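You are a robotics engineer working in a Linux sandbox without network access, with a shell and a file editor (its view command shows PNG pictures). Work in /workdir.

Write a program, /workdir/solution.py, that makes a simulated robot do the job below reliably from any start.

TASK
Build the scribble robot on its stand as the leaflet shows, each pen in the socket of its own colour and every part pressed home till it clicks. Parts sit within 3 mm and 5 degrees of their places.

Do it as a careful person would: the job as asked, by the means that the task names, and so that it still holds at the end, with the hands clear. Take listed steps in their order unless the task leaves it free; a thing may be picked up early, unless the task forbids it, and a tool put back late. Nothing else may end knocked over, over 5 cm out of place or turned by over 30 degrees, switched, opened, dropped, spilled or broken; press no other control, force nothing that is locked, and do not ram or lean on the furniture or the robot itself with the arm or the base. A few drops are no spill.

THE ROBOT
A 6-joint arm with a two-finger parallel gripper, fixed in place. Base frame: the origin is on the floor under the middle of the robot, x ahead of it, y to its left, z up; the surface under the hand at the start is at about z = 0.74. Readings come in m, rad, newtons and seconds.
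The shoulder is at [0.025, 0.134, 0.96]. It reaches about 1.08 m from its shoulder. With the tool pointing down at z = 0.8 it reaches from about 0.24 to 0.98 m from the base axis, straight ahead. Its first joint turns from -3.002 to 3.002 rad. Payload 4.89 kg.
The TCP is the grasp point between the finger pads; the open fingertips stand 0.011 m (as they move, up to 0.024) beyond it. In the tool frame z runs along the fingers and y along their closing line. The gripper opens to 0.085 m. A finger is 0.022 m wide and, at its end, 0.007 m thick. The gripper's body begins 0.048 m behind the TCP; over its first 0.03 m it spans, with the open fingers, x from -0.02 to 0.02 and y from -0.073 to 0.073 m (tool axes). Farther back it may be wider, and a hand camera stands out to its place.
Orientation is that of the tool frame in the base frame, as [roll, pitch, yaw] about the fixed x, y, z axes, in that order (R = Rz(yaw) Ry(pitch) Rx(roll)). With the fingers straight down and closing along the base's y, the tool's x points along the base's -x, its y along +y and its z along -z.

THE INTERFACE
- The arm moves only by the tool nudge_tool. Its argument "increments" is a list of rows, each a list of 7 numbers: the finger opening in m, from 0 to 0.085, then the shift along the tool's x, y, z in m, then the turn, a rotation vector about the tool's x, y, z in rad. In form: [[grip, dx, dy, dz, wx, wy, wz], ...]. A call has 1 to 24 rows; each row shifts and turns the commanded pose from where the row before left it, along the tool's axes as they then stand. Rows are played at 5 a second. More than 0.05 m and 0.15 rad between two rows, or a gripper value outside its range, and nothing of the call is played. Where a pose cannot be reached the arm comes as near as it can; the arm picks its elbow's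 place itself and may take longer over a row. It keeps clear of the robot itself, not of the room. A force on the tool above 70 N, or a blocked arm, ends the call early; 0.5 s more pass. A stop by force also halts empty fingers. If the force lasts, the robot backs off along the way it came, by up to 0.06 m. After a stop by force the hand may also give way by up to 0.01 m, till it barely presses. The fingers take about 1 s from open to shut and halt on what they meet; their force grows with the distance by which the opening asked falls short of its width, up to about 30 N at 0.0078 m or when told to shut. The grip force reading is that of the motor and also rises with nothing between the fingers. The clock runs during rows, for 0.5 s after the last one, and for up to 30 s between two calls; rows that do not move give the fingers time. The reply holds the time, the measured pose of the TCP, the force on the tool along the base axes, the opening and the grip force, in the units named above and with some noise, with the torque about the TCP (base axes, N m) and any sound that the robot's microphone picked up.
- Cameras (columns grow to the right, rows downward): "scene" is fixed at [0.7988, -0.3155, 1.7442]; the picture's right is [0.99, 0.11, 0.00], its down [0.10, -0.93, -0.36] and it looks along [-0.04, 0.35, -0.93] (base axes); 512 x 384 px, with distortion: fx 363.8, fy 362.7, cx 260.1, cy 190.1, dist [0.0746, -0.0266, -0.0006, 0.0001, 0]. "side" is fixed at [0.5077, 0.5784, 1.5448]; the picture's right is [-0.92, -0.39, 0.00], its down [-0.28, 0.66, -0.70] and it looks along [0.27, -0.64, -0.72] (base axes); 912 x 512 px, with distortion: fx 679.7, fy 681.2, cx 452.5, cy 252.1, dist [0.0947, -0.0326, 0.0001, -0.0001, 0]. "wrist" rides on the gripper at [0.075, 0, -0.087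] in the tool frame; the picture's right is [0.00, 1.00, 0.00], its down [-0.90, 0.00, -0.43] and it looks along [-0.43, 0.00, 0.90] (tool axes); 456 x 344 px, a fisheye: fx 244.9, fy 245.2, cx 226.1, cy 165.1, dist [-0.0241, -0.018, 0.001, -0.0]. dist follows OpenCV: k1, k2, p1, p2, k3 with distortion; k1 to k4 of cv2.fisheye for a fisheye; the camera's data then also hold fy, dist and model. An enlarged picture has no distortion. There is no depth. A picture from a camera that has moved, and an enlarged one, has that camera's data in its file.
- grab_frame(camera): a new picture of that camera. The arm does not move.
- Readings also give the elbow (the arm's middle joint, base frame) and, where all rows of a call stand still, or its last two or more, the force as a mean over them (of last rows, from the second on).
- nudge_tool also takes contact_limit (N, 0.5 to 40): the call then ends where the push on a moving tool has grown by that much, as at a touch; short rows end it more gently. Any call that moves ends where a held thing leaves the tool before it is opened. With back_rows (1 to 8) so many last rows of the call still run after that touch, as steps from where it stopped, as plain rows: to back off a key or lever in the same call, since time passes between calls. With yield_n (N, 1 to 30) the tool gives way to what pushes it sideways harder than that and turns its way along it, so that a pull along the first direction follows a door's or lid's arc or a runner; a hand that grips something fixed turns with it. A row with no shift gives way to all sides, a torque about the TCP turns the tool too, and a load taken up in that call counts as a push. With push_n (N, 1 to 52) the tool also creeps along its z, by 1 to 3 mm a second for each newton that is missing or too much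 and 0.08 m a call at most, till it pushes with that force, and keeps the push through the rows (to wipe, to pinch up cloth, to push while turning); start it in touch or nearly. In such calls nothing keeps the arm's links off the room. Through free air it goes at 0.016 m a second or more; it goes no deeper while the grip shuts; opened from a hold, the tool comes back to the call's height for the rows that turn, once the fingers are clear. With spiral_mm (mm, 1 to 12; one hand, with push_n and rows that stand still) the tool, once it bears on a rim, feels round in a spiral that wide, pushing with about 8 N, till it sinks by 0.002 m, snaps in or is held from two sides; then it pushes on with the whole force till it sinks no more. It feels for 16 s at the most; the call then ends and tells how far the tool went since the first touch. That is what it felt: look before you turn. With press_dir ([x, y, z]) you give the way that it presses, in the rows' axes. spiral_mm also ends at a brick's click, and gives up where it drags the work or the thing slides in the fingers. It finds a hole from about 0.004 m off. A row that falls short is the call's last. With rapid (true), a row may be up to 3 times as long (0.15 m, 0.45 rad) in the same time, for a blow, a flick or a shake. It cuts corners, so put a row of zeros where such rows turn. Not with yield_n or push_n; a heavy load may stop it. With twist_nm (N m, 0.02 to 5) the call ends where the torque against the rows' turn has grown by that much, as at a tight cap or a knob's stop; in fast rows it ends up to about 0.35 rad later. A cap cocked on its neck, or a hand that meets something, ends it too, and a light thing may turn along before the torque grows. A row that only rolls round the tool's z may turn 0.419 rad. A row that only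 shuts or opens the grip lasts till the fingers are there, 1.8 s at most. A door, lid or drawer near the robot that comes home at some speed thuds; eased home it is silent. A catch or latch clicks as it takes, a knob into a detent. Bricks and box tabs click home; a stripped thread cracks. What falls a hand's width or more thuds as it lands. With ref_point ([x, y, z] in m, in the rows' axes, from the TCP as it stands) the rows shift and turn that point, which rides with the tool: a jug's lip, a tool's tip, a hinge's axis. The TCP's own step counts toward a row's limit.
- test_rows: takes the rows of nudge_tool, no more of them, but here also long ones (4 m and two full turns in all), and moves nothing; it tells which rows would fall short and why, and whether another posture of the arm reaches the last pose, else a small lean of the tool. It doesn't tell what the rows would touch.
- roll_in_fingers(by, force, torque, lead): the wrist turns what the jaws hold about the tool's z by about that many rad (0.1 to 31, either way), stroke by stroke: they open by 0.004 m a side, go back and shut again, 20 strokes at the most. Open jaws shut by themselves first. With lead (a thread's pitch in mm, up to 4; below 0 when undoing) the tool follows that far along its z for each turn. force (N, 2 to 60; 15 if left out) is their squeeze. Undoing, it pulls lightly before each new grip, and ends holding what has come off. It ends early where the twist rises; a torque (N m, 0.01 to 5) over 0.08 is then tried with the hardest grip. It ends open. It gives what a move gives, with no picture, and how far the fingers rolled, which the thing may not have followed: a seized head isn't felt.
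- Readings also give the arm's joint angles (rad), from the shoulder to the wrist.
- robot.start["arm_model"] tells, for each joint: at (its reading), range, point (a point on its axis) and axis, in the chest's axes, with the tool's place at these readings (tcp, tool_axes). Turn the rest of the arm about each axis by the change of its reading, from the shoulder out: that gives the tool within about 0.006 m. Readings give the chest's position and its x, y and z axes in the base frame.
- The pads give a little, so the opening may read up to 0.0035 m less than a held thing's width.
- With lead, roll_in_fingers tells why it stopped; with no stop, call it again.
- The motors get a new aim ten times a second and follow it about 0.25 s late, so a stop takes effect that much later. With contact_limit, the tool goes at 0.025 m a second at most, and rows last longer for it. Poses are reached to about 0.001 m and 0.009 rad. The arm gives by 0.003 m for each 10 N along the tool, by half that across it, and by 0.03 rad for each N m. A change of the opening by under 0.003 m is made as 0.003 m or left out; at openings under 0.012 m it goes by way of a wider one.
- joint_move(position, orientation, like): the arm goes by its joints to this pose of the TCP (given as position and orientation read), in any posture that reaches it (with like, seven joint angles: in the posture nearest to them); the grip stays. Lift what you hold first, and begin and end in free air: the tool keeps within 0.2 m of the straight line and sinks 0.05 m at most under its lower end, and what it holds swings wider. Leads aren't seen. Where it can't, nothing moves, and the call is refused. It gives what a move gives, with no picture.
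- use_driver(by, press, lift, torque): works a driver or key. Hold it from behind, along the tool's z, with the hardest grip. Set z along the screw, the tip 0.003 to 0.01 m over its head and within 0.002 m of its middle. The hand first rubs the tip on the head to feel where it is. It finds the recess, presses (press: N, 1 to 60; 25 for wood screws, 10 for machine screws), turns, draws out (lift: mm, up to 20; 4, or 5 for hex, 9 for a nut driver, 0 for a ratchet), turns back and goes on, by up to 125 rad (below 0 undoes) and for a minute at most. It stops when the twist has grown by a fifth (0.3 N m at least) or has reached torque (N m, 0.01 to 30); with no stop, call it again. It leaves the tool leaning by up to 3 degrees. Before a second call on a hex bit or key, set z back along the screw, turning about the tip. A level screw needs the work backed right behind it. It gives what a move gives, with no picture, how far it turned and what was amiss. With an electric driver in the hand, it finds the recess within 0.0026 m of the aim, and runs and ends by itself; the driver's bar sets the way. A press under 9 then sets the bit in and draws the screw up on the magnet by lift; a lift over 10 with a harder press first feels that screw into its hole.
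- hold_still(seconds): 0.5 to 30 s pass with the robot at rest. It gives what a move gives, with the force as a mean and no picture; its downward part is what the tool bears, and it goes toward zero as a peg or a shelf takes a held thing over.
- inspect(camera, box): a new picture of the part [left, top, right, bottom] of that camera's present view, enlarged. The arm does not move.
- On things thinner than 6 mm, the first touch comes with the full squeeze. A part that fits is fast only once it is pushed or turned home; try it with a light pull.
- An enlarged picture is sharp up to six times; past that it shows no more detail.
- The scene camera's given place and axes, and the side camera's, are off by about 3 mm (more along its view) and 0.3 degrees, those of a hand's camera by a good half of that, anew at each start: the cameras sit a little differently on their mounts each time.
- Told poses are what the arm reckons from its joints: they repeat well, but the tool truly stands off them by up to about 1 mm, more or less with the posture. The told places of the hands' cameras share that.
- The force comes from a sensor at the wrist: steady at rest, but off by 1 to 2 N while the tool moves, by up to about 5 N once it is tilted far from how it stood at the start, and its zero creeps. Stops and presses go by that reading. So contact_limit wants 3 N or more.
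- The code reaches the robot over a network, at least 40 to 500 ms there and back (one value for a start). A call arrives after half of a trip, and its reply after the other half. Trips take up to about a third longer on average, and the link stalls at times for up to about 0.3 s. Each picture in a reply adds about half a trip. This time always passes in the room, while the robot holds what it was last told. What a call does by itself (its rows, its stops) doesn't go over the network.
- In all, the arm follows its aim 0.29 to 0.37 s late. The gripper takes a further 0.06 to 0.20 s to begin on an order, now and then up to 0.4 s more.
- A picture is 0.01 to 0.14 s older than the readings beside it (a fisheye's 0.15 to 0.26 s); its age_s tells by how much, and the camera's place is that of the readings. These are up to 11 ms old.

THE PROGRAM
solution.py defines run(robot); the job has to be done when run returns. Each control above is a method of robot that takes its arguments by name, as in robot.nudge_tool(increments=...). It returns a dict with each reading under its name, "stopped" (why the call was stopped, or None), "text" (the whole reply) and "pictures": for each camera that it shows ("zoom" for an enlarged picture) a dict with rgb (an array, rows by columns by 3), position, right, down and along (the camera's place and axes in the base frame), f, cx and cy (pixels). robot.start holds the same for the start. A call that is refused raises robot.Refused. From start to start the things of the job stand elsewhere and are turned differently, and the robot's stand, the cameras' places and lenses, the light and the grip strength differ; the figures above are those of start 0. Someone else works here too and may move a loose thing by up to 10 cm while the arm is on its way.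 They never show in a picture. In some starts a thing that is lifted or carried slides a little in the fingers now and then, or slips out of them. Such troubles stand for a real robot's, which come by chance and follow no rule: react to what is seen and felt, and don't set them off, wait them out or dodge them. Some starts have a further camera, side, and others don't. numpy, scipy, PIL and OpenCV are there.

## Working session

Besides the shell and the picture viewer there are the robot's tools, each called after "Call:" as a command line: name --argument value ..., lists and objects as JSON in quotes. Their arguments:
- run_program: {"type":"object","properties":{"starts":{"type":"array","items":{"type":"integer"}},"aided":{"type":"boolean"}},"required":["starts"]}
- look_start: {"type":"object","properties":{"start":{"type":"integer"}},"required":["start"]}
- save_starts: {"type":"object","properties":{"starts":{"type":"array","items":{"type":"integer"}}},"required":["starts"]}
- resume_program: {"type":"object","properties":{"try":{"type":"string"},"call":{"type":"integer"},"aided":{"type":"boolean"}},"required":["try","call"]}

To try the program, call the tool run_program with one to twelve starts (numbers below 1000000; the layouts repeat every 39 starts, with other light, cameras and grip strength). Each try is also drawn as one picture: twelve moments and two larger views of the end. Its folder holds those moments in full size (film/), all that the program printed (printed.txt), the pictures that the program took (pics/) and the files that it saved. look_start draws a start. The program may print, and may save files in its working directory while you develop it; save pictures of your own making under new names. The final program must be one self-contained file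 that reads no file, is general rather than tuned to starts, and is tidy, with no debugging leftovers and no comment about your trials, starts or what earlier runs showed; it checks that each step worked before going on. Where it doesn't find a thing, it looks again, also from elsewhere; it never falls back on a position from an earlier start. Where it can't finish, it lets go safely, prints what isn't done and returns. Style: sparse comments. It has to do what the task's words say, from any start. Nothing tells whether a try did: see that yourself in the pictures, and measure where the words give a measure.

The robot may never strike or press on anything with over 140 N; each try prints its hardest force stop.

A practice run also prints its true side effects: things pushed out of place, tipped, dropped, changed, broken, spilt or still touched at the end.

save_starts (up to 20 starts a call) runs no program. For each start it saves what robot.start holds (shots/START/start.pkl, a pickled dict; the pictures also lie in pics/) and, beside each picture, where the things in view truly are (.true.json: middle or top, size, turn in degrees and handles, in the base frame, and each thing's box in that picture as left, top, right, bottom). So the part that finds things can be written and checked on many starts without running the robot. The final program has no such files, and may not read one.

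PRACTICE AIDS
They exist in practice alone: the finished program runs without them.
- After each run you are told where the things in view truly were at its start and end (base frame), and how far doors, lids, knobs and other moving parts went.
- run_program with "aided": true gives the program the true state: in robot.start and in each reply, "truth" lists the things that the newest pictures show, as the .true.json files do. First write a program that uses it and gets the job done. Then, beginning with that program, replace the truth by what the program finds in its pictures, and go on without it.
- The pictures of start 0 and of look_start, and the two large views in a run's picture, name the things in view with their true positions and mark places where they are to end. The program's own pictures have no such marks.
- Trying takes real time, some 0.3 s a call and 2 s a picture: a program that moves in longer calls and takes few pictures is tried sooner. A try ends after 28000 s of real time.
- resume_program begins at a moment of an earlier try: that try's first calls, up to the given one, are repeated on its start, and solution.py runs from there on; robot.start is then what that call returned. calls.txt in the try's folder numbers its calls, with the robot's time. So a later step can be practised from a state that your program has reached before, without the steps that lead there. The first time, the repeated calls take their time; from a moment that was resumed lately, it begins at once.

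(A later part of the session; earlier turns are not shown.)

View /workdir/v/a.png

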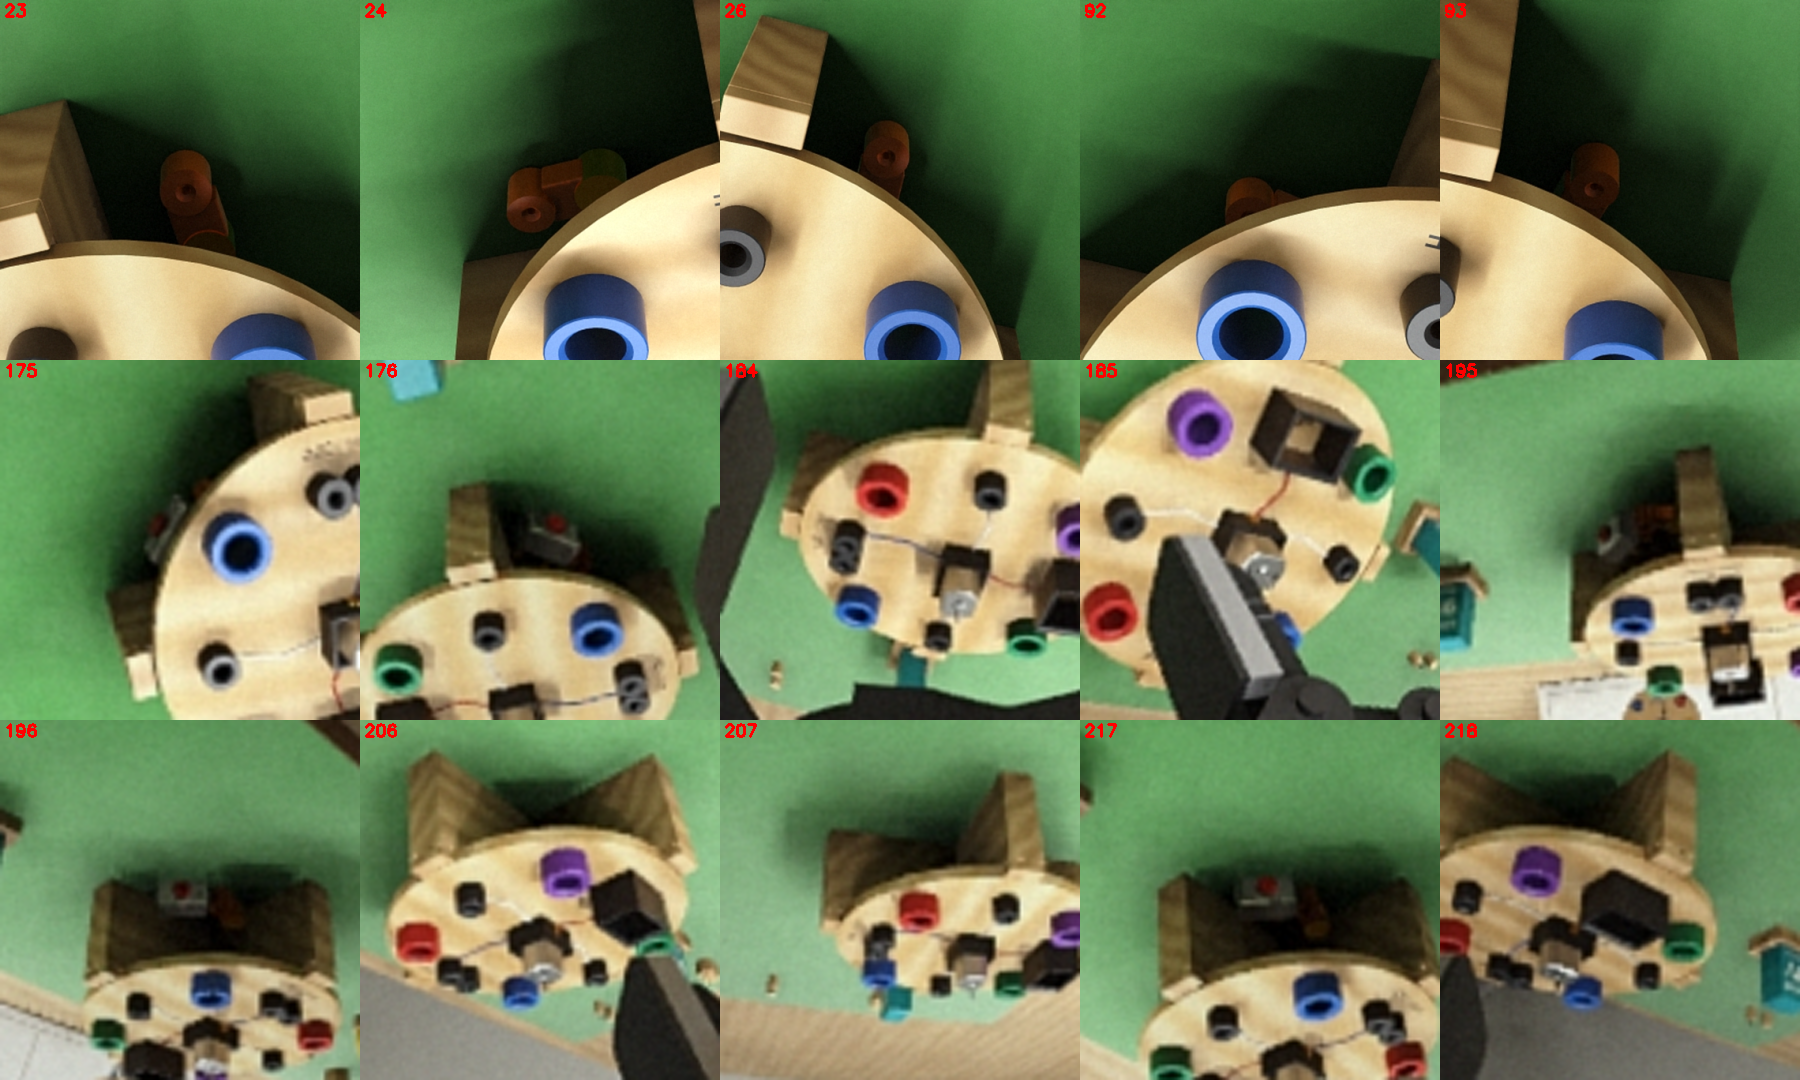

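```bash
cd /workdir; ls; wc -l m/*.py; cat mk.sh; cat m/a_geom.py m/b_fit.py
```

```text
cal012.pkl
deckfit.pkl
ex.py
final.py
fitdeck.py
fitparts.py
m
m_021
m_old
mk.sh
mont.py
ortho0.py
ov.py
pics
runs
shots
show.py
solution.py
src
start0
t_bat.py
t_bat2.py
t_col.py
t_deck.py
t_dims.py
t_ex.py
t_ex2.py
t_ex3.py
t_find.py
t_green.py
t_grip.py
t_leaf.py
t_lib.py
t_paint.py
t_plan.py
t_survey.py
t_why.py
t_why2.py
tr.py
v
  251 m/a_geom.py
  201 m/b_fit.py
  256 m/c_kit.py
  123 m/d_arm.py
  231 m/e_room.py
  475 m/f_build.py
   29 m/x_drops.py
   17 m/x_hyst.py
   30 m/x_shapes.py
   31 m/y_drop.py
  110 m/z_dev.py
 1754 total
#!/bin/bash
cd /workdir; cat m/[a-f]_*.py > final.py
if [ "$1" = final ]; then cp final.py solution.py; else cat final.py m/z_dev.py "$@" > solution.py; fi
python3 -c "import ast;ast.parse(open('/workdir/solution.py').read())"
"""Builds the scribble robot. Lengths are in mm, poses are 4 x 4 matrices."""
from collections import Counter
from contextlib import suppress
from dataclasses import dataclass, replace
from functools import cached_property
from itertools import chain, compress, islice, product

import cv2
import numpy as np
from numpy.linalg import inv, norm
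from scipy.optimize import least_squares
from scipy.spatial import cKDTree
from scipy.spatial.transform import Rotation

UP = np.array([0.0, 0.0, 1.0])


# ---------------------------------------------------------------- poses

def pose(t=(0, 0, 0), w=(0, 0, 0)):
    T = np.eye(4)
    T[:3, :3] = Rotation.from_rotvec(np.array(w, float)).as_matrix()
    T[:3, 3] = t
    return T


def shift(x=0.0, y=0.0, z=0.0):
    return pose((x, y, z))


def turn(x=0.0, y=0.0, z=0.0):
    return pose(w=(x, y, z))


def placed(T, t):
    T = T.copy()
    T[:3, 3] = t
    return T


def apply(T, points):
    return np.asarray(points, float) @ T[:3, :3].T + T[:3, 3]


def rotvec(T):
    return Rotation.from_matrix(T[:3, :3]).as_rotvec()


def about(point, T):
    return shift(*point) @ T @ shift(*-np.asarray(point))


def unit(v):
    return v / norm(v, axis=-1, keepdims=True)


def heading(T):
    return np.arctan2(T[1, 0], T[0, 0])


def lean(T):
    return np.arccos(np.clip(T[2, 2], -1, 1))


def upright(T):
    return pose(T[:3, 3], (0, 0, heading(T)))


def pointing_down(t, yaw, tilt=0.0):
    return pose(t, (0, 0, yaw)) @ turn(x=np.pi) @ turn(y=tilt)


def between(A, B, s):
    return placed(A @ pose(w=s * rotvec(inv(A) @ B)), A[:3, 3] + s * (B[:3, 3] - A[:3, 3]))


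def line(A, B, step):
    return [between(A, B, s) for s in np.linspace(0, 1, int(norm(A[:3, 3] - B[:3, 3]) / step) + 2)]


def lattice(*axes):
    return np.stack(np.meshgrid(*axes, indexing="ij"), -1).reshape(-1, len(axes)).astype(float)


def span(reach, step):
    n = int(np.ceil(reach / step))
    return np.arange(-n, n + 1) * step


# ---------------------------------------------------------------- shapes

def disc(r, n=32):
    a = (np.arange(n) + 0.5) * 2 * np.pi / n
    return r * np.stack([np.cos(a), np.sin(a)], 1)


def rect(a, b):
    return np.array([[a, b], [-a, b], [-a, -b], [a, -b]]) / 2


def flatted(r, half):
    a = np.linspace(-1, 1, 10) * np.arcsin(half / r)
    arc = r * np.stack([np.cos(a), np.sin(a)], 1)
    return np.vstack([arc, -arc])


class Solid:
    """A convex body lofted through outlines at rising heights, with marks on its top."""

    def __init__(self, rings, at=(0, 0), paint=None, marks=()):
        def lifted(outline, z):
            return np.c_[outline + at, np.full(len(outline), z)]

        def flat(x):
            return x.reshape(-1, 3)

        V = np.array([lifted(outline, z) for z, outline in rings])
        onward = np.roll(V, -1, 1)
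        sides = unit(np.cross(onward[:-1] - V[:-1], V[1:] - V[:-1]))
        cap = np.broadcast_to(UP, V[:1].shape)
        faces = np.concatenate([-cap, sides, cap])
        edges = [np.stack([V, onward, faces[:-1], faces[1:]]),
                 np.stack([V[:-1], V[1:], sides, np.roll(sides, 1, 1)])]
        for outline in marks:
            M = lifted(outline, rings[-1][0])
            edges.append(np.stack([M, np.roll(M, -1, 0), 0 * M + UP, 0 * M + UP]))
        self.a, self.b, self.left, self.right = np.hstack([e.reshape(4, -1, 3) for e in edges])
        self.sharp = (self.left * self.right).sum(1) < 0.85
        self.sharp[len(self.a) - sum(map(len, marks)):] = True
        self.normals = np.vstack([flat(sides), UP, -UP])
        self.offsets = np.r_[(flat(sides) * flat(V[:-1])).sum(1), V[-1, 0, 2], -V[0, 0, 2]]
        self.corners, self.paint = flat(V), paint
        self.middle = (self.corners.min(0) + self.corners.max(0)) / 2
        self.radius = norm(self.corners - self.middle, axis=1).max()

    def hides(self, points, eye):
        hidden = (unit(points - eye) @ (self.middle - eye)) ** 2 > norm(self.middle - eye) ** 2 - self.radius ** 2
        near = points[hidden] @ self.normals.T - self.offsets + 0.05
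        far = eye @ self.normals.T - self.offsets + 0.05
        t = near / (near - far + 1e-12)
        enter = np.where(near > 0, np.where(far > 0, 2, t), 0).max(1)
        leave = np.where((near <= 0) & (far > 0), t, 1).min(1)
        hidden[hidden] = enter < leave
        return hidden

    def outline(self, eye, gap):
        """Evenly spaced points, and their directions, on the edges that face the eye."""
        front1 = ((eye - self.a) * self.left).sum(1) > 0
        front2 = ((eye - self.a) * self.right).sum(1) > 0
        shown = (front1 != front2) | (self.sharp & front1)
        return self.on_edges(shown, gap)

    def on_edges(self, chosen, gap):
        a, along = self.a[chosen], (self.b - self.a)[chosen]
        length = norm(along, axis=1)
        ends = np.cumsum(length)
        s = np.arange(gap / 2, length.sum(), gap)
        i = np.searchsorted(ends, s)
        direction = along[i] / length[i, None]
        return a[i] + direction * (s - ends[i] + length[i])[:, None], direction

    @cached_property
    def skin(self):
        """Points spread over the surface, and the outward normal at each."""
        low, high = self.corners.min(0), self.corners.max(0)
        step = np.clip(norm(high - low) / 14, 0.8, 4)
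        P = lattice(*[np.linspace(a, b, int((b - a) / step) + 3)[1:-1] for a, b in zip(low, high)])
        height = P @ self.normals.T - self.offsets
        face, height = height.argmax(1), height.max(1)
        keep = (height < 0) & (height > -1.2 * step)
        N = self.normals[face[keep]]
        return P[keep] - N * height[keep, None], N

    @cached_property
    def surface(self):
        P = np.vstack([self.on_edges(self.sharp, 1.5)[0], self.skin[0], self.corners])
        return P[np.unique(np.round(P / 2), axis=0, return_index=True)[1]]


def cylinder(r, z0, z1, bevel=0.0, **more):
    top = [(z1, disc(r - bevel))] if bevel else []
    return Solid([(z0, disc(r)), (z1 - bevel, disc(r))] + top, **more)


def lathe(*profile, **more):
    return Solid([(z, disc(r)) for z, r in profile], **more)


def block(a, b, z0, z1, bevel=0.0, **more):
    top = [(z1, rect(a - 2 * bevel, b - 2 * bevel))] if bevel else []
    return Solid([(z0, rect(a, b)), (z1 - bevel, rect(a, b))] + top, **more)


def corners(solids):
    return np.vstack([s.corners for s in solids])


def surface(bodies):
    """Points all over some bodies; a body is a list of solids with its pose."""
    return np.vstack([apply(T, s.surface) for solids, T in bodies for s in solids])


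def unhidden(points, eye, bodies, own=None):
    free = np.ones(len(points), bool)
    for solids, T in bodies:
        back = inv(T)
        P, E = apply(back, points), apply(back, eye)
        for solid in solids:
            if solid is not own and free.any():
                free[free] = ~solid.hides(P[free], E)
    return free


def visible_edges(solids, T, eye, gap, blockers):
    found = []
    for solid in solids:
        edge = np.stack(solid.outline(apply(inv(T), eye), gap))
        found.append(edge[:, unhidden(apply(T, edge[0]), eye, [(solids, T)], solid)])
    edges = np.hstack(found)
    return edges[:, unhidden(apply(T, edges[0]), eye, blockers)]


def visible_paint(solids, T, eye, blockers, count=24):
    found = []
    for solid in solids:
        if solid.paint:
            P, N = solid.skin
            lit = N @ T[2, :3] > 0.7 if solid.paint == "steel" else True
            P = P[lit & ((unit(apply(inv(T), eye) - P) * N).sum(1) > 0.35)]
            P = P[np.random.default_rng(0).permutation(len(P))[:3 * count]]
            P = P[unhidden(apply(T, P), eye, [(solids, T), *blockers], solid)]
            if len(P) > 2:
                found.append((solid.paint, P[:count]))
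    return found


def distance_to_boxes(points, boxes, T):
    """How far the nearest point is from boxes at pose T, each given by its low and high corner."""
    P = apply(inv(T), points)
    P = P[((P > boxes.min((0, 1)) - 5) & (P < boxes.max((0, 1)) + 5)).all(1)][:, None]
    return np.maximum(boxes[:, 0] - P, P - boxes[:, 1]).max(2).min(initial=5)


def distance_to_solids(points, solids, T):
    P = apply(inv(T), points)
    return min((P[norm(P - s.middle, axis=1) < s.radius + 5] @ s.normals.T - s.offsets).max(1).min(initial=5)
               for s in solids)


def box_corners(boxes):
    return (boxes[:, :1] + lattice([0, 1], [0, 1], [0, 1]) * (boxes[:, 1:] - boxes[:, :1])).reshape(-1, 3)

# ---------------------------------------------------------------- pictures

def sample(image, q):
    flat = np.asarray(q, "f4").reshape(-1, 2)
    rows = np.pad(flat, ((0, -len(flat) % 1024), (0, 0))).reshape(-1, 1024, 2)
    values = cv2.remap(image, rows, None, cv2.INTER_LINEAR).reshape(-1, *image.shape[2:])
    return values[:len(flat)].reshape(*q.shape[:-1], *image.shape[2:])


# hue from and to (degrees), saturation from and to, brightness from and to
PAINTS = {
    "board": (85, 130, 0.2, 0.7, 0.1, 2), "wood": (20, 55, 0.15, 0.55, 0.3, 2),
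    "white": (-99, 400, -1, 0.22, 0.33, 2), "black": (-99, 400, -1, 2, -1, 0.36),
    "steel": (-99, 400, -1, 0.22, 0.33, 2),     # only where it faces up and mirrors the ceiling
    "red": (-15, 14, 0.38, 2, 0.12, 2), "orange": (14, 35, 0.54, 2, 0.15, 2),
    "yellow": (36, 62, 0.6, 2, 0.15, 2), "green": (133, 160, 0.33, 2, 0.1, 2),
    "teal": (159, 202, 0.3, 2, 0.1, 2), "blue": (206, 240, 0.38, 2, 0.12, 2),
    "purple": (248, 305, 0.28, 2, 0.12, 2),
}


def camera_pose(picture):
    T = np.eye(4)
    T[:3] = np.array([picture[k] for k in ("right", "down", "along", "position")], float).T
    T[:3, 3] *= 1000
    return T


class View:
    """A picture, with the camera's pose, its colour balance and the bodies in front of it."""

    def __init__(self, picture, T=None, balance=1.0, blockers=()):
        self.picture, self.balance, self.blockers = picture, balance, list(blockers)
        self.T = camera_pose(picture) if T is None else T
        self.rgb = picture["rgb"].astype("f4")
        self.size = np.array(self.rgb.shape[1::-1])
        self.maps = {}

    @property
    def eye(self):
        return self.T[:3, 3]

    def project(self, points):
        c = self.picture
        q = apply(inv(self.T), points)
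        depth = np.maximum(q[..., 2], 1e-3)
        x, y = q[..., 0] / depth, q[..., 1] / depth
        if c.get("model") == "fisheye":
            r = np.hypot(x, y) + 1e-12
            a = np.arctan(r)
            s = a * np.polyval([*c["dist"][::-1], 1], a * a) / r
            x, y = x * s, y * s
        elif "dist" in c:
            k1, k2, _, _, k3 = c["dist"]
            s = np.polyval([k3, k2, k1, 1], np.minimum(x * x + y * y, 1.5))
            x, y = x * s, y * s
        return np.stack([c["f"] * x + c["cx"], c.get("fy", c["f"]) * y + c["cy"]], -1)

    def shows(self, q):
        return ((q > 3) & (q < self.size - 4)).all(-1)

    def pixels_per_mm(self, point):
        return self.picture["f"] / max(apply(inv(self.T), point)[2], 1.0)

    def across(self, points, directions):
        """Where edge points lie in the picture, and the edges' normals there."""
        q = self.project(points)
        n = (self.project(points + 0.1 * directions) - q)[:, ::-1] * [1, -1]
        return q, n / (norm(n, axis=1, keepdims=True) + 1e-12)

    @cached_property
    def smooth(self):
        return cv2.GaussianBlur(self.rgb, (0, 0), 0.7)

    @cached_property
    def hsv(self):
        hsv = cv2.cvtColor((self.smooth * self.balance / 255).astype("f4"), cv2.COLOR_RGB2HSV)
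        hsv[..., 0] = (hsv[..., 0] + 30) % 360 - 30
        return hsv

    def paint(self, name):
        """How well each pixel fits a paint, from 0 to 1."""
        if name not in self.maps:
            low, high = np.reshape(PAINTS[name], (3, 2)).T
            inside = np.minimum(self.hsv - low, high - self.hsv) / (8, 0.12, 0.1) + 0.5
            self.maps[name] = np.clip(inside, 0, 1).prod(2).astype("f4")
        return self.maps[name]

    def paint_besides(self, paint, known, margin):
        share = self.paint(paint).copy()
        for solids, T in known:
            for solid in solids:
                P = apply(T, solid.middle + (solid.corners - solid.middle) * (1 + margin / solid.radius))
                if apply(inv(self.T), P)[:, 2].min() > 20:
                    cv2.fillConvexPoly(share, cv2.convexHull(self.project(P).astype("i4")), 0)
        return share

    def blobs(self, paint, near, known):
        """Where a paint shows in small patches that are none of the known bodies."""
        share, zoom = self.paint_besides(paint, known, 3), self.pixels_per_mm(near)
        return cv2.GaussianBlur(share, (0, 0), 5 * zoom) - cv2.GaussianBlur(share, (0, 0), 30 * zoom)

    def edge_maps(self, scale):
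        """The strength of edges in eight directions, from 0 to 1, in a shrunken picture."""
        if scale not in self.maps:
            small = cv2.resize(self.rgb, None, fx=scale, fy=scale, interpolation=cv2.INTER_AREA)
            gy, gx = np.gradient(cv2.GaussianBlur(small, (0, 0), 0.7), axis=(0, 1))
            g = np.array([norm(gx * np.cos(a) + gy * np.sin(a), axis=2) for a in np.arange(8) * np.pi / 8])
            g = np.maximum(g - np.roll(g, 4, 0), 0)
            self.maps[scale] = (g / (g + 10)).astype("f4")
        return self.maps[scale]

    def paint_met(self, solids, T, offsets):
        shares = [sample(self.paint(name), self.project(apply(T, P) + offsets[:, None])).mean(1)
                  for name, P in visible_paint(solids, T, self.eye, self.blockers)]
        return np.mean(shares or [np.zeros(len(offsets))], 0)

    def edges_met(self, solids, T, offsets, scale):
        gap = 3 / (scale * self.pixels_per_mm(apply(T, solids[0].middle)))
        P, D = visible_edges(solids, T, self.eye, gap, self.blockers)
        if len(P) < 8:
            return np.zeros(len(offsets))
        every = max(1, len(P) // 150)
        P, D = apply(T, P[::every]), D[::every] @ T[:3, :3].T
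        n = self.across(P, D)[1]
        way = np.round(np.arctan2(n[:, 1], n[:, 0]) * 8 / np.pi).astype(int) % 8
        q = (self.project(P + offsets[:, None]) + 0.5) * scale - 0.5
        return sum(sample(self.edge_maps(scale)[k], q[:, way == k]).sum(1) for k in set(way)) / len(P)

    def nearest_edges(self, q, n, reach):
        d = span(reach + 1.5, 0.5)
        line = q[:, None] + d[:, None] * n[:, None]
        side = n[:, None, ::-1] * [1, -1]
        profile = sum(sample(self.smooth, line + k * side) for k in (-1, 0, 1)) / 3
        g = norm(profile[:, 2:] - profile[:, :-2], axis=2)
        before, g, after, d = g[:, :-2], g[:, 1:-1], g[:, 2:], d[2:-2]
        merit = np.sqrt(g) * ((g >= before) & (g > after) & (g > 3)) * np.exp(-1.4 * (d / reach) ** 2)
        best = np.arange(len(q)), merit.argmax(1)
        before, g, after = before[best], g[best], after[best]
        offset = d[best[1]] + 0.25 * (before - after) / np.minimum(before - 2 * g + after, -1e-6)
        weight = np.minimum(g / 12, 1) * (merit[best] > 0) * self.shows(q)
        return q + np.clip(offset, -reach - 1, reach + 1)[:, None] * n, weight


def match(views, solids, poses, offsets, step, painted=True):
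    """The best of the poses, each tried at all offsets, by paint and edges; with its score."""
    middle, best = apply(poses[0], solids[0].middle), (poses[0], 0.0)
    scales = [min(1.0, 1.3 / (step * view.pixels_per_mm(middle))) for view in views]
    for T in poses:
        paint = np.ones(len(offsets))
        if painted:
            paint = np.mean([view.paint_met(solids, T, offsets) for view in views], 0)
        likely = np.flatnonzero(paint > 0.6 * max(paint.max(), best[1]))
        if len(likely):
            edges = [view.edges_met(solids, T, offsets[likely], scale) for view, scale in zip(views, scales)]
            score = np.sqrt(paint[likely] * np.mean(edges, 0))
            if score.max() > best[1]:
                best = shift(*offsets[likely[score.argmax()]]) @ T, float(score.max())
    return best


def fit(views, solids, T, sigma, reach, frame=None):
    """Lays the model's edges on the pictures'; gives the pose and the share of edges met.

    sigma says how far the pose may stray along and about the axes of frame.
    """
    frame = T if frame is None else frame
    x, local, one = np.zeros(6), inv(frame) @ T, np.eye(6)

    def body(x):
        return frame @ pose(*np.reshape(x * sigma, (2, 3))) @ local

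    for stage in range(7):
        rows, B = [], body(x)
        for view in views:
            zoom = view.pixels_per_mm(frame[:3, 3])
            pixels = [*np.geomspace(max(reach * zoom, 2.5), 2.5, 5), 2.0, 2.0][stage]
            P, D = visible_edges(solids, B, view.eye, 4 / zoom, view.blockers)
            q, n = view.across(apply(B, P), D @ B[:3, :3].T)
            shown = view.shows(q)
            if shown.sum() < 12:
                return T, 0.0
            P, n = P[shown], n[shown]
            q, weight = view.nearest_edges(q[shown], n, pixels)
            misses = [((view.project(apply(body(x + e), P)) - q) * n).sum(1) for e in (0, *1e-3 * one)]
            rows.append(np.c_[weight, np.full(len(P), pixels), np.transpose(misses)])
        weight, pixels, r, *varied = np.vstack(rows).T
        J, step = 1e3 * (varied - r).T, np.zeros(6)
        for _ in range(8):
            w = 0.1 * weight / (1 + ((r + J @ step) / (0.35 * pixels)) ** 2) ** 2
            step = -np.linalg.solve(J.T @ (J * w[:, None]) + one, J.T @ (w * r) + x)
        x = x + step
    return body(x), float(np.mean((weight > 0.3) & (np.abs(r + J @ step) < 1.2)))


def from_above(view, paint, xs, ys, z):
    """A paint's map, drawn on a level grid at height z."""
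    q = view.project(lattice(xs, ys, [z]).reshape(len(xs), len(ys), 3))
    return sample(view.paint(paint), q) * view.shows(q)
```

```bash
cd /workdir; cat m/c_kit.py m/d_arm.py
```

```text
# ---------------------------------------------------------------- the kit

TABLE = 740.0
BOARD = np.array([600.0, 290.0, 25.0])
ON_STAND = shift(0, 10, 59)     # the deck in the frame of the board's top
OVERHEAD = 122.0                # nothing on the board is higher than this
PEN_SOCKETS = {"purple": (-42, 42), "green": (42, 42), "blue": (42, -42), "red": (-42, -42)}

# The deck's frame lies on its top, with y toward the battery's socket.
DECK = [
    Solid([(-10, disc(75, 96)), (0, disc(75, 96))], paint="wood"),
    block(25.8, 20.8, 0, 13, marks=[rect(23.3, 18.3)]),
    block(32.3, 23.3, 0, 20, at=(0, 50), marks=[rect(29.8, 20.8)]),
    *[cylinder(7, 0, 11, at=(x, 0), paint="black", marks=[disc(4.2)]) for x in (-54, 54)],
    *[cylinder(7, 0, 11, at=(x, -52), paint="black", marks=[disc(3.45)]) for x in (-7, 7)],
    *[cylinder(10.5, 0, 12, at=at, paint=c, marks=[disc(7.5)]) for c, at in PEN_SOCKETS.items()],
]
STAND = [*[block(25, 20, -59, -3, at=(x, 0)) for x in (-72.5, 72.5)],
         *[block(20, 25, -59, -3, at=(0, y)) for y in (-72.5, 72.5)]]
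LEAFLET = [Solid([(0, rect(420, 2)), (265, rect(420, 2) + (0, 151))], paint="white")]


def finger_reach(gap):
    return np.sqrt(57 ** 2 - max(gap / 2 - 5, 0) ** 2) - 32.7


def fingers(gap):
    tip, solids = finger_reach(gap), []
    for side in (-1, 1):
        solids.append(block(22.6, 7.6, tip - 38, tip + 0.3, at=(0, side * (gap / 2 + 3.5))))
        solids.append(block(28, 40, -60, tip - 12, at=(0, side * (gap / 2 + 24))))
    return solids


def hand_boxes(narrow, wide):
    """Boxes round the hand and its camera in the tool's frame, for all openings between two."""
    tip, inner, y = finger_reach(narrow), narrow / 2, wide / 2
    finger = np.array([[(-11, inner, tip - 38), (11, y + 7, tip)],
                       [(-14, inner + 2, tip - 50), (14, y + 22, tip - 14)],
                       [(-20, inner + 2, -50), (20, y + 40, tip - 42)]])
    body = [[(-23, -75, -80), (23, 75, -46)], [(-48, -75, -200), (48, 75, -76)],
            [(40, -28, -128), (103, 28, -67)], [(-83, -38, -165), (-40, 38, -106)]]
    return np.sort(np.vstack([finger, finger * (1, -1, 1), body]), axis=1)


@dataclass
class Grasp:
    tool: np.ndarray    # the tool's pose in the part's frame
    width: float
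    opening: float


@dataclass(eq=False)
class Kind:
    solids: list        # in a frame that lies on the board while the part is in its holder
    turns: int          # how many turns about z look alike; 0 if it is round
    holds: list         # a point between the pads (x, z), the jaws' turn about z, the width there
    nose: float         # height of the end that goes in first
    depth: float        # how far that end goes in
    holder: list
    stands: bool = False
    play: float = 0.003     # how far it may lean in its holder

    @property
    def rim(self):
        """How far it has to rise to come out of its holder."""
        return max([0, *(solid.corners[:, 2].max() - self.nose for solid in self.holder)])

    @cached_property
    def sides(self):
        """Its poses on the plane z = 0: upright, on a flank, on an end, upside down."""
        sides = [turn(), turn(x=np.pi / 2), turn(x=-np.pi / 2), turn(y=np.pi / 2), turn(x=np.pi)]
        return [shift(*-apply(S, self.solids[0].middle)[:2], -apply(S, corners(self.solids))[:, 2].min()) @ S
                for S in (sides if self.turns else sides[:2])]

    def alike(self, T):
        """A round part may be taken and put in at any turn about its axis."""
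        if self.turns:
            return [T]
        level = np.arctan2(T[2, 1], T[2, 0]) if lean(T) > 0.3 else 0
        return [T @ turn(z=level + a) for a in sorted(np.radians(range(-150, 181, 30)), key=abs)]

    @cached_property
    def grasps(self):
        """All grasps, the straight and deep ones first."""
        bites = (6, 0), (4, 0), (2, 0), (4, 3), (4, -3), (3, 6), (3, -6), (1.5, 6), (1.5, -6)
        tilts = np.radians(np.arange(-175, 181, 5))
        found = []
        for rank, (x, z, spin, width) in enumerate(self.holds):
            for side, tilt in lattice([0, np.pi] if self.turns else [0], tilts):
                hold = pointing_down((x, 0, z), spin + side, tilt)
                for deep, aside in bites:
                    tool = hold @ shift(aside, 0, deep - finger_reach(width))
                    cost = abs(tilt) + 0.3 * rank + 0.05 * side + 0.06 * (6 - deep) + 0.02 * abs(aside)
                    found += [(cost, Grasp(tool, width, width + 14)), (cost + 0.25, Grasp(tool, width, width + 7))]
        return [grasp for _, grasp in sorted(found, key=lambda f: f[0])]


CAN, CAN_END, CROSSWISE = flatted(10, 7.5), flatted(9.2, 6.7), np.pi / 2
MOTOR = Kind([
    Solid([(24.2, CAN), (25, CAN_END)], paint="steel", marks=[disc(1.05, 12) + (x, 0) for x in (-6.2, 6.2)]),
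    Solid([(5, CAN), (24.2, CAN)], paint="steel"), Solid([(0, CAN_END), (0.8, CAN), (5, CAN)]),
    cylinder(3, 25, 26.9), cylinder(1, 26.9, 34.1),
], 2, [(0, 21.5, 0, 15), (0, 21.5, CROSSWISE, 20), (0, 13, 0, 15), (0, 13, CROSSWISE, 20)], 0, 13, [], True)
WEIGHT = Kind([
    cylinder(6, 10.6, 22.6, 1, paint="orange"), cylinder(6.5, 11.6, 22.6, 0.7, at=(17.9, 0), paint="yellow"),
    block(10.4, 11.9, 12.8, 20.5, at=(9.7, 0), paint="orange"),
], 1, [(0, 17.5, 0, 12), (9.2, 17, CROSSWISE, 30.4), (17.9, 17, 0, 13)], 10.6, 6.5,
    [cylinder(4, 0, 10.5, at=(x, 0)) for x in (0, 18)], True)
SWITCH = Kind([
    block(26, 16, 12.1, 24.5, 0.8, paint="white"), cylinder(5, 24.5, 28.5, 0.8, paint="red"),
    *[cylinder(2, 3, 12.1, at=(x, 0)) for x in (-7, 7)],
], 2, [(0, 19, 0, 16), (0, 19, CROSSWISE, 26)], 3, 8, [cylinder(7, 0, 11, at=(x, 0)) for x in (-7, 7)])
LAMP = Kind([
    cylinder(7, 10.8, 21.8, 0.6, paint="yellow"),
    lathe((21.8, 6.5), (26.5, 6.35), (30.3, 5.6), (30.9, 5.15), (33.5, 2.55), paint="yellow"),
    cylinder(2.75, 2.3, 10.8),
], 0, [(0, 18.5, 0, 14)], 2, 9, [cylinder(8.2, 0, 10.5)])
BATTERY = Kind([
    Solid([(z, rect(26.5 - b, 17.5 - b)) for z, b in ((2.8, 2.4), (4, 0), (46.8, 0), (48, 2.4))], paint="teal"),
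    *[cylinder(3.2, 0, 2.8, at=(x, 0)) for x in (-6.35, 6.35)],
], 2, [(0, 32, 0, 17.5), (0, 40, 0, 17.5), (0, 38, CROSSWISE, 26.5), (0, 20, CROSSWISE, 26.5)], 0, 20,
    [block(37.7, 28.7, 0, 10)], True)


def pen(colour):
    return Kind([
        lathe((70, 8), (104, 8), (108, 7), paint=colour), cylinder(6, 40, 70, paint="white"),
        cylinder(6, 30, 40), lathe((0, 1.3), (18.2, 6), (30, 6)),
    ], 0, [(0, 88, 0, 16), (0, 98, 0, 16), (0, 52, 0, 12), (0, 30, 0, 12)], 0, 70,
        [cylinder(11.5, 0, 41.9)], play=0.04)


@dataclass(eq=False)
class Part:
    name: str
    kind: Kind
    seat: np.ndarray            # its place in the deck's frame
    T: np.ndarray = None        # where it lies; None while it is lost or in the hand
    home: np.ndarray = None     # its holder's place in the board's frame
    examined: bool = False      # its pose comes from a close look from several sides
    fitted: bool = False


def leaflet_steps():
    return [
        Part("motor", MOTOR, shift()),
        Part("weight", WEIGHT, shift(z=17)),
        Part("switch", SWITCH, shift(y=-52)),
        Part("first lamp", LAMP, shift(x=54)),
        Part("second lamp", LAMP, shift(x=-54)),
        Part("battery", BATTERY, shift(y=50)),
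        *[Part(f"{c} pen", pen(c), shift(*at, -58)) for c, at in PEN_SOCKETS.items()],
    ]


# ---------------------------------------------------------------- finding things in pictures

def find_deck(view):
    """The deck is a wooden disc on the green board; its sockets tell how it is turned."""
    z, cell = TABLE + BOARD[2] + ON_STAND[2, 3], 4
    xs, ys = np.arange(100, 1250, cell), np.arange(-750, 750, cell)
    r = norm(lattice(span(112, cell), span(112, cell)), axis=1).reshape(57, 57)

    def mean(paint, mask):
        return cv2.filter2D(from_above(view, paint, xs, ys, z), -1, mask / mask.sum())

    merit = mean("wood", r < 72) * mean("board", (r > 82) & (r < 112)) ** 2
    i, j = np.unravel_index(merit.argmax(), merit.shape)
    poses = [pose((xs[i], ys[j], z), (0, 0, a)) for a in np.radians(np.arange(0, 360, 6))]
    return match([view], DECK, poses, lattice(span(14, 2), span(14, 2), [0]), 2)


def find_leaflet(view, board):
    """The leaflet stands behind the board and leans away from it."""
    poses = [board @ pose((0, 230, -BOARD[2]), (0, 0, a)) for a in span(0.35, 0.04)]
    T, _ = match([view], LEAFLET, poses, lattice(span(200, 8), span(70, 8), [0]) @ board[:3, :3].T, 8)
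    return match([view], LEAFLET, [T @ turn(z=a) for a in span(0.04, 0.01)], lattice(span(10, 2), span(10, 2), [0]), 3)


def peaks(points, merit, least, apart):
    """The points of most merit, the best first."""
    points, merit = points[merit > least], merit[merit > least]
    while len(points):
        best = points[merit.argmax()]
        yield best
        far = norm(points - best, axis=1) > apart
        points, merit = points[far], merit[far]


def find_standing(kind, view, board, known):
    """Poses on the board, with scores, at which a part of this kind seems to stand upright."""
    key = kind.solids[0]
    grid = lattice(span(BOARD[0] / 2, 2), span(BOARD[1] / 2, 2), [key.middle[2]])
    grid = grid[norm(grid[:, :2] - ON_STAND[:2, 3], axis=1) > 90]
    merit = sample(view.blobs(key.paint, board[:3, 3], known), view.project(apply(board, grid)))
    yaws = np.radians(np.arange(-90, 360 / kind.turns - 90, 15)) if kind.turns else [0]
    for x, y, z in islice(peaks(grid, merit, 0.12, 22), 8):
        poses = [board @ pose((x, y, 0), (0, 0, a)) for a in yaws]
        T, score = match([view], kind.solids, poses, lattice(span(16, 1.3), span(16, 1.3), [0]), 1.3)
        ring = apply(T, np.c_[disc(28), np.full(32, z)])
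        yield T, score * (1 - sample(view.paint(key.paint), view.project(ring)).mean()) ** 2


def right_way_round(solids, views, T):
    """Battery and weight have much the same outline both ways up, but only their tops are plain."""
    body = solids[0]
    flip, vote = about(body.middle, turn(x=np.pi)), 0.0
    low = body.corners.min(0)
    face = lattice(span(0.5, 0.1), span(0.5, 0.1), [1])
    for view, (sign, S) in product(views, ((1, T), (-1, T @ flip))):
        P = apply(S, face * low)
        facing = unit(P.mean(0) - view.eye) @ S[:3, 2]
        if facing > 0.25 and unhidden(P, view.eye, view.blockers).all():
            colours = sample(view.smooth, view.project(P))
            roughness = (colours - face @ np.linalg.pinv(face) @ colours).std()
            vote += sign * facing ** 2 * np.clip(np.log(roughness / 3 + 0.01), -1, 1)
    return T if vote >= 0 else T @ flip


def find_lying(kind, views, spot, floors):
    """The pose of a part whose paint shows near a spot, flat on a floor or propped up; with a score."""
    solids, paint, middle = kind.solids, kind.solids[0].paint, kind.solids[0].middle
    for view in views:
        alike = [([s for s in others if s.paint == paint], T) for others, T in view.blockers]
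        view.maps[paint] = view.paint_besides(paint, alike, 1)
    grid = spot + lattice(*[span(21, 1.5)] * 3)
    shown = np.mean([sample(view.paint(paint), view.project(grid)) for view in views], 0)
    spot = np.average(grid, 0, shown ** 6 + 1e-6)

    def likeliest(starts, offsets, axes, count):
        """Tries each start at all yaws, then improves the best ones, free along and about some axes."""
        found = [match(views, solids, [about(spot, turn(z=a)) @ S for a in yaws], offsets, 2.4)
                 for S in starts for yaws in np.radians(range(0, 360, 15)).reshape(2, -1)]
        turns = np.unique(lattice(*[[-1, 0, 1]] * 3) * axes[1], axis=0)
        for T, _ in sorted(found, key=lambda f: -f[1])[:count]:
            for angle, step in ((0.25, 1.8), (0.15, 1.4), (0.08, 1.0), (0.04, 0.6)):
                poses = [about(apply(T, middle), pose(w=angle * w)) @ T for w in turns if np.abs(w).sum() < 3]
                T, _ = match(views, solids, poses, lattice(*[span(2 * step * a, step) for a in axes[0]]), step)
            yield T

    def refined(T):
        for sigma, reach in ((0.1, 1.5), (0.06, 0.6)):
            T, share = fit(views, solids, T, (2, 2, 2, sigma, sigma, sigma), reach, shift(*apply(T, middle)))
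        sunk = apply(T, corners(solids))[:, 2].min() < min(floors) - 3
        return T, 0.0 if sunk else np.sqrt(share * match(views, solids, [T], np.zeros((1, 3)), 0.5)[1])

    flat = [shift(*spot[:2], z) @ side for side in kind.sides for z in floors]
    leaning = [turn(x=a * np.pi) for a in (0, 0.25, 0.4, 0.6)] + [turn(y=a * np.pi) for a in (0.4, 0.6) if kind.turns]
    propped = [shift(*spot) @ S @ shift(*-middle) for S in leaning]
    poses = [*likeliest(flat, lattice(span(18, 2), span(18, 2), [0]), ((1, 1, 0), (0, 0, 1)), 10),
             *likeliest(propped, lattice(span(9, 2.4), span(9, 2.4), span(14, 2.4)), np.ones((2, 3)), 4)]
    T, score = max(map(refined, poses), key=lambda f: f[1])
    return refined(right_way_round(solids, views, T)) if kind in (BATTERY, WEIGHT) else (T, score)

# ---------------------------------------------------------------- the arm

class Trouble(Exception):
    """A step did not work and has to be taken up again."""


def tool_pose(reading):
    T = np.eye(4)
    T[:3, :3] = Rotation.from_euler("xyz", reading["orientation"]).as_matrix()
    return placed(T, np.array(reading["position"]) * 1000)


class Kinematics:
    def __init__(self, start):
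        model, chest = start["arm_model"], np.array(start["chest axes"])
        self.used = norm(model["axis"], axis=1) > 0.5
        self.zero = np.array(model["at"])[self.used]
        self.limits = np.array(model["range"])[self.used].T
        self.points = (np.array(model["point"])[self.used] @ chest + start["chest position"]) * 1000
        self.axes = np.array(model["axis"])[self.used] @ chest
        self.tool = tool_pose(start)

    def forward(self, q):
        T, points, axes = np.eye(4), [], []
        for point, axis, angle in zip(self.points, self.axes, q - self.zero):
            points.append(apply(T, point))
            axes.append(T[:3, :3] @ axis)
            T = T @ pose(point, axis * angle) @ shift(*-point)
        return T @ self.tool, np.array(points), np.array(axes)

    def wrist(self, q):
        """The middles of the three wrist joints in the tool's frame."""
        T, points, _ = self.forward(q)
        return apply(inv(T), points[3:])

    def solve(self, goal):
        """Joint angles for a pose in the arm's first posture; None if it is out of reach."""
        q = self.zero.copy()
        for _ in range(50):
            T, points, axes = self.forward(q)
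            miss = np.r_[goal[:3, 3] - T[:3, 3], 300 * rotvec(goal @ inv(T))]
            if norm(miss) < 0.3:
                q[5] = (q[5] + np.pi) % (2 * np.pi) - np.pi
                inside = (q > self.limits[0] + 0.06).all() and (q < self.limits[1] - 0.06).all()
                return q if inside and q[2] > 0.3 and np.sin(q[4]) * np.sin(self.zero[4]) > 0.3 else None
            J = np.c_[np.cross(axes, T[:3, 3] - points), 300 * axes].T
            step = J.T @ np.linalg.solve(J @ J.T + 100 * np.eye(6), miss)
            q += step * min(1, 0.4 / np.abs(step).max())
            q[2] = max(q[2], 0.05)
        return None


class Arm:
    """Keeps track of the commanded pose (aim) as well as the measured one (T)."""

    def __init__(self, robot):
        self.robot = robot
        self.kinematics = Kinematics(robot.start)
        self.clicked, self.opening, self.balance = False, 85.0, 1.0
        self.take(robot.start)
        self.aim = self.T
        self.lens = robot.grab_frame(camera="wrist")["pictures"]["wrist"]
        self.told_mount = self.mount = inv(self.T) @ camera_pose(self.lens)

    def take(self, reading):
        self.T = tool_pose(reading)
        self.gap = reading["finger_gap"] * 1000
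        self.force = np.array(reading["contact_force"])
        self.joints = np.array(reading["joint angles"])[self.kinematics.used]
        self.clicked |= any("heard" in line and ("snap" in line or "click" in line)
                            for line in reading["text"].splitlines())
        return not reading["stopped"]

    def nudge(self, steps, **options):
        rows = [[self.opening / 1000, *(S[:3, 3] / 1000).tolist(), *rotvec(S).tolist()] for S in steps]
        return self.take(self.robot.nudge_tool(increments=rows, **options))

    def move(self, *goals, speed=35.0, rest=0, **options):
        """Goes through the poses in straight lines; False if something stopped it."""
        path = [self.aim]
        for goal in goals:
            start = path[-1]
            rows = max(norm(goal[:3, 3] - start[:3, 3]) / speed, norm(rotvec(inv(start) @ goal)) / 0.13)
            rows = int(rows) + 1
            path += [between(start, goal, (i + 1) / rows) for i in range(rows)]
        path += path[-1:] * rest
        for i in range(0, len(path) - 1, 24):
            leg = path[i:i + 25]
            arrived = self.nudge([inv(A) @ B for A, B in zip(leg, leg[1:])], **options)
            self.aim = leg[-1]
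            if not arrived:
                passed = [T for A, B in zip(leg, leg[1:]) for T in line(A, B, 0.2)]
                self.aim = min(passed, key=lambda T: norm(T[:3, 3] - self.T[:3, 3]))
                if "contact_limit" not in options or self.gap < 4:
                    self.aim = self.T
                return False
        if not options and norm(self.force) < 4:
            if norm(self.aim[:3, 3] - self.T[:3, 3]) > 1.5:
                self.aim = placed(self.aim, self.T[:3, 3])
            if norm(rotvec(inv(self.aim) @ self.T)) > 0.015:
                self.aim = placed(self.T, self.aim[:3, 3])
        return True

    def jaws(self, opening):
        self.opening = opening
        self.nudge([np.eye(4)] * 2)

    def look(self, around=None, radius=0.0, blockers=()):
        """A picture of the wrist camera: the whole view, or an enlarged one round some points."""
        if around is None:
            reply = self.robot.grab_frame(camera="wrist")
        else:
            whole, around = View(self.lens, self.T @ self.mount), np.reshape(around, (-1, 3))
            q, margin = whole.project(around), radius * whole.pixels_per_mm(around.mean(0))
            middle = (q.min(0) + q.max(0)) / 2
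            half = np.clip(np.ptp(q, axis=0).max() / 2 + margin, 38, 125)
            middle = np.clip(middle, half, whole.size - half)
            reply = self.robot.inspect(camera="wrist", box=[int(v) for v in (*middle - half, *middle + half)])
        picture = reply["pictures"]["wrist" if around is None else "zoom"]
        self.T = placed(camera_pose(picture) @ inv(self.told_mount), self.T[:3, 3])
        return View(picture, self.T @ self.mount, self.balance, [(fingers(self.gap), self.T), *blockers])
```

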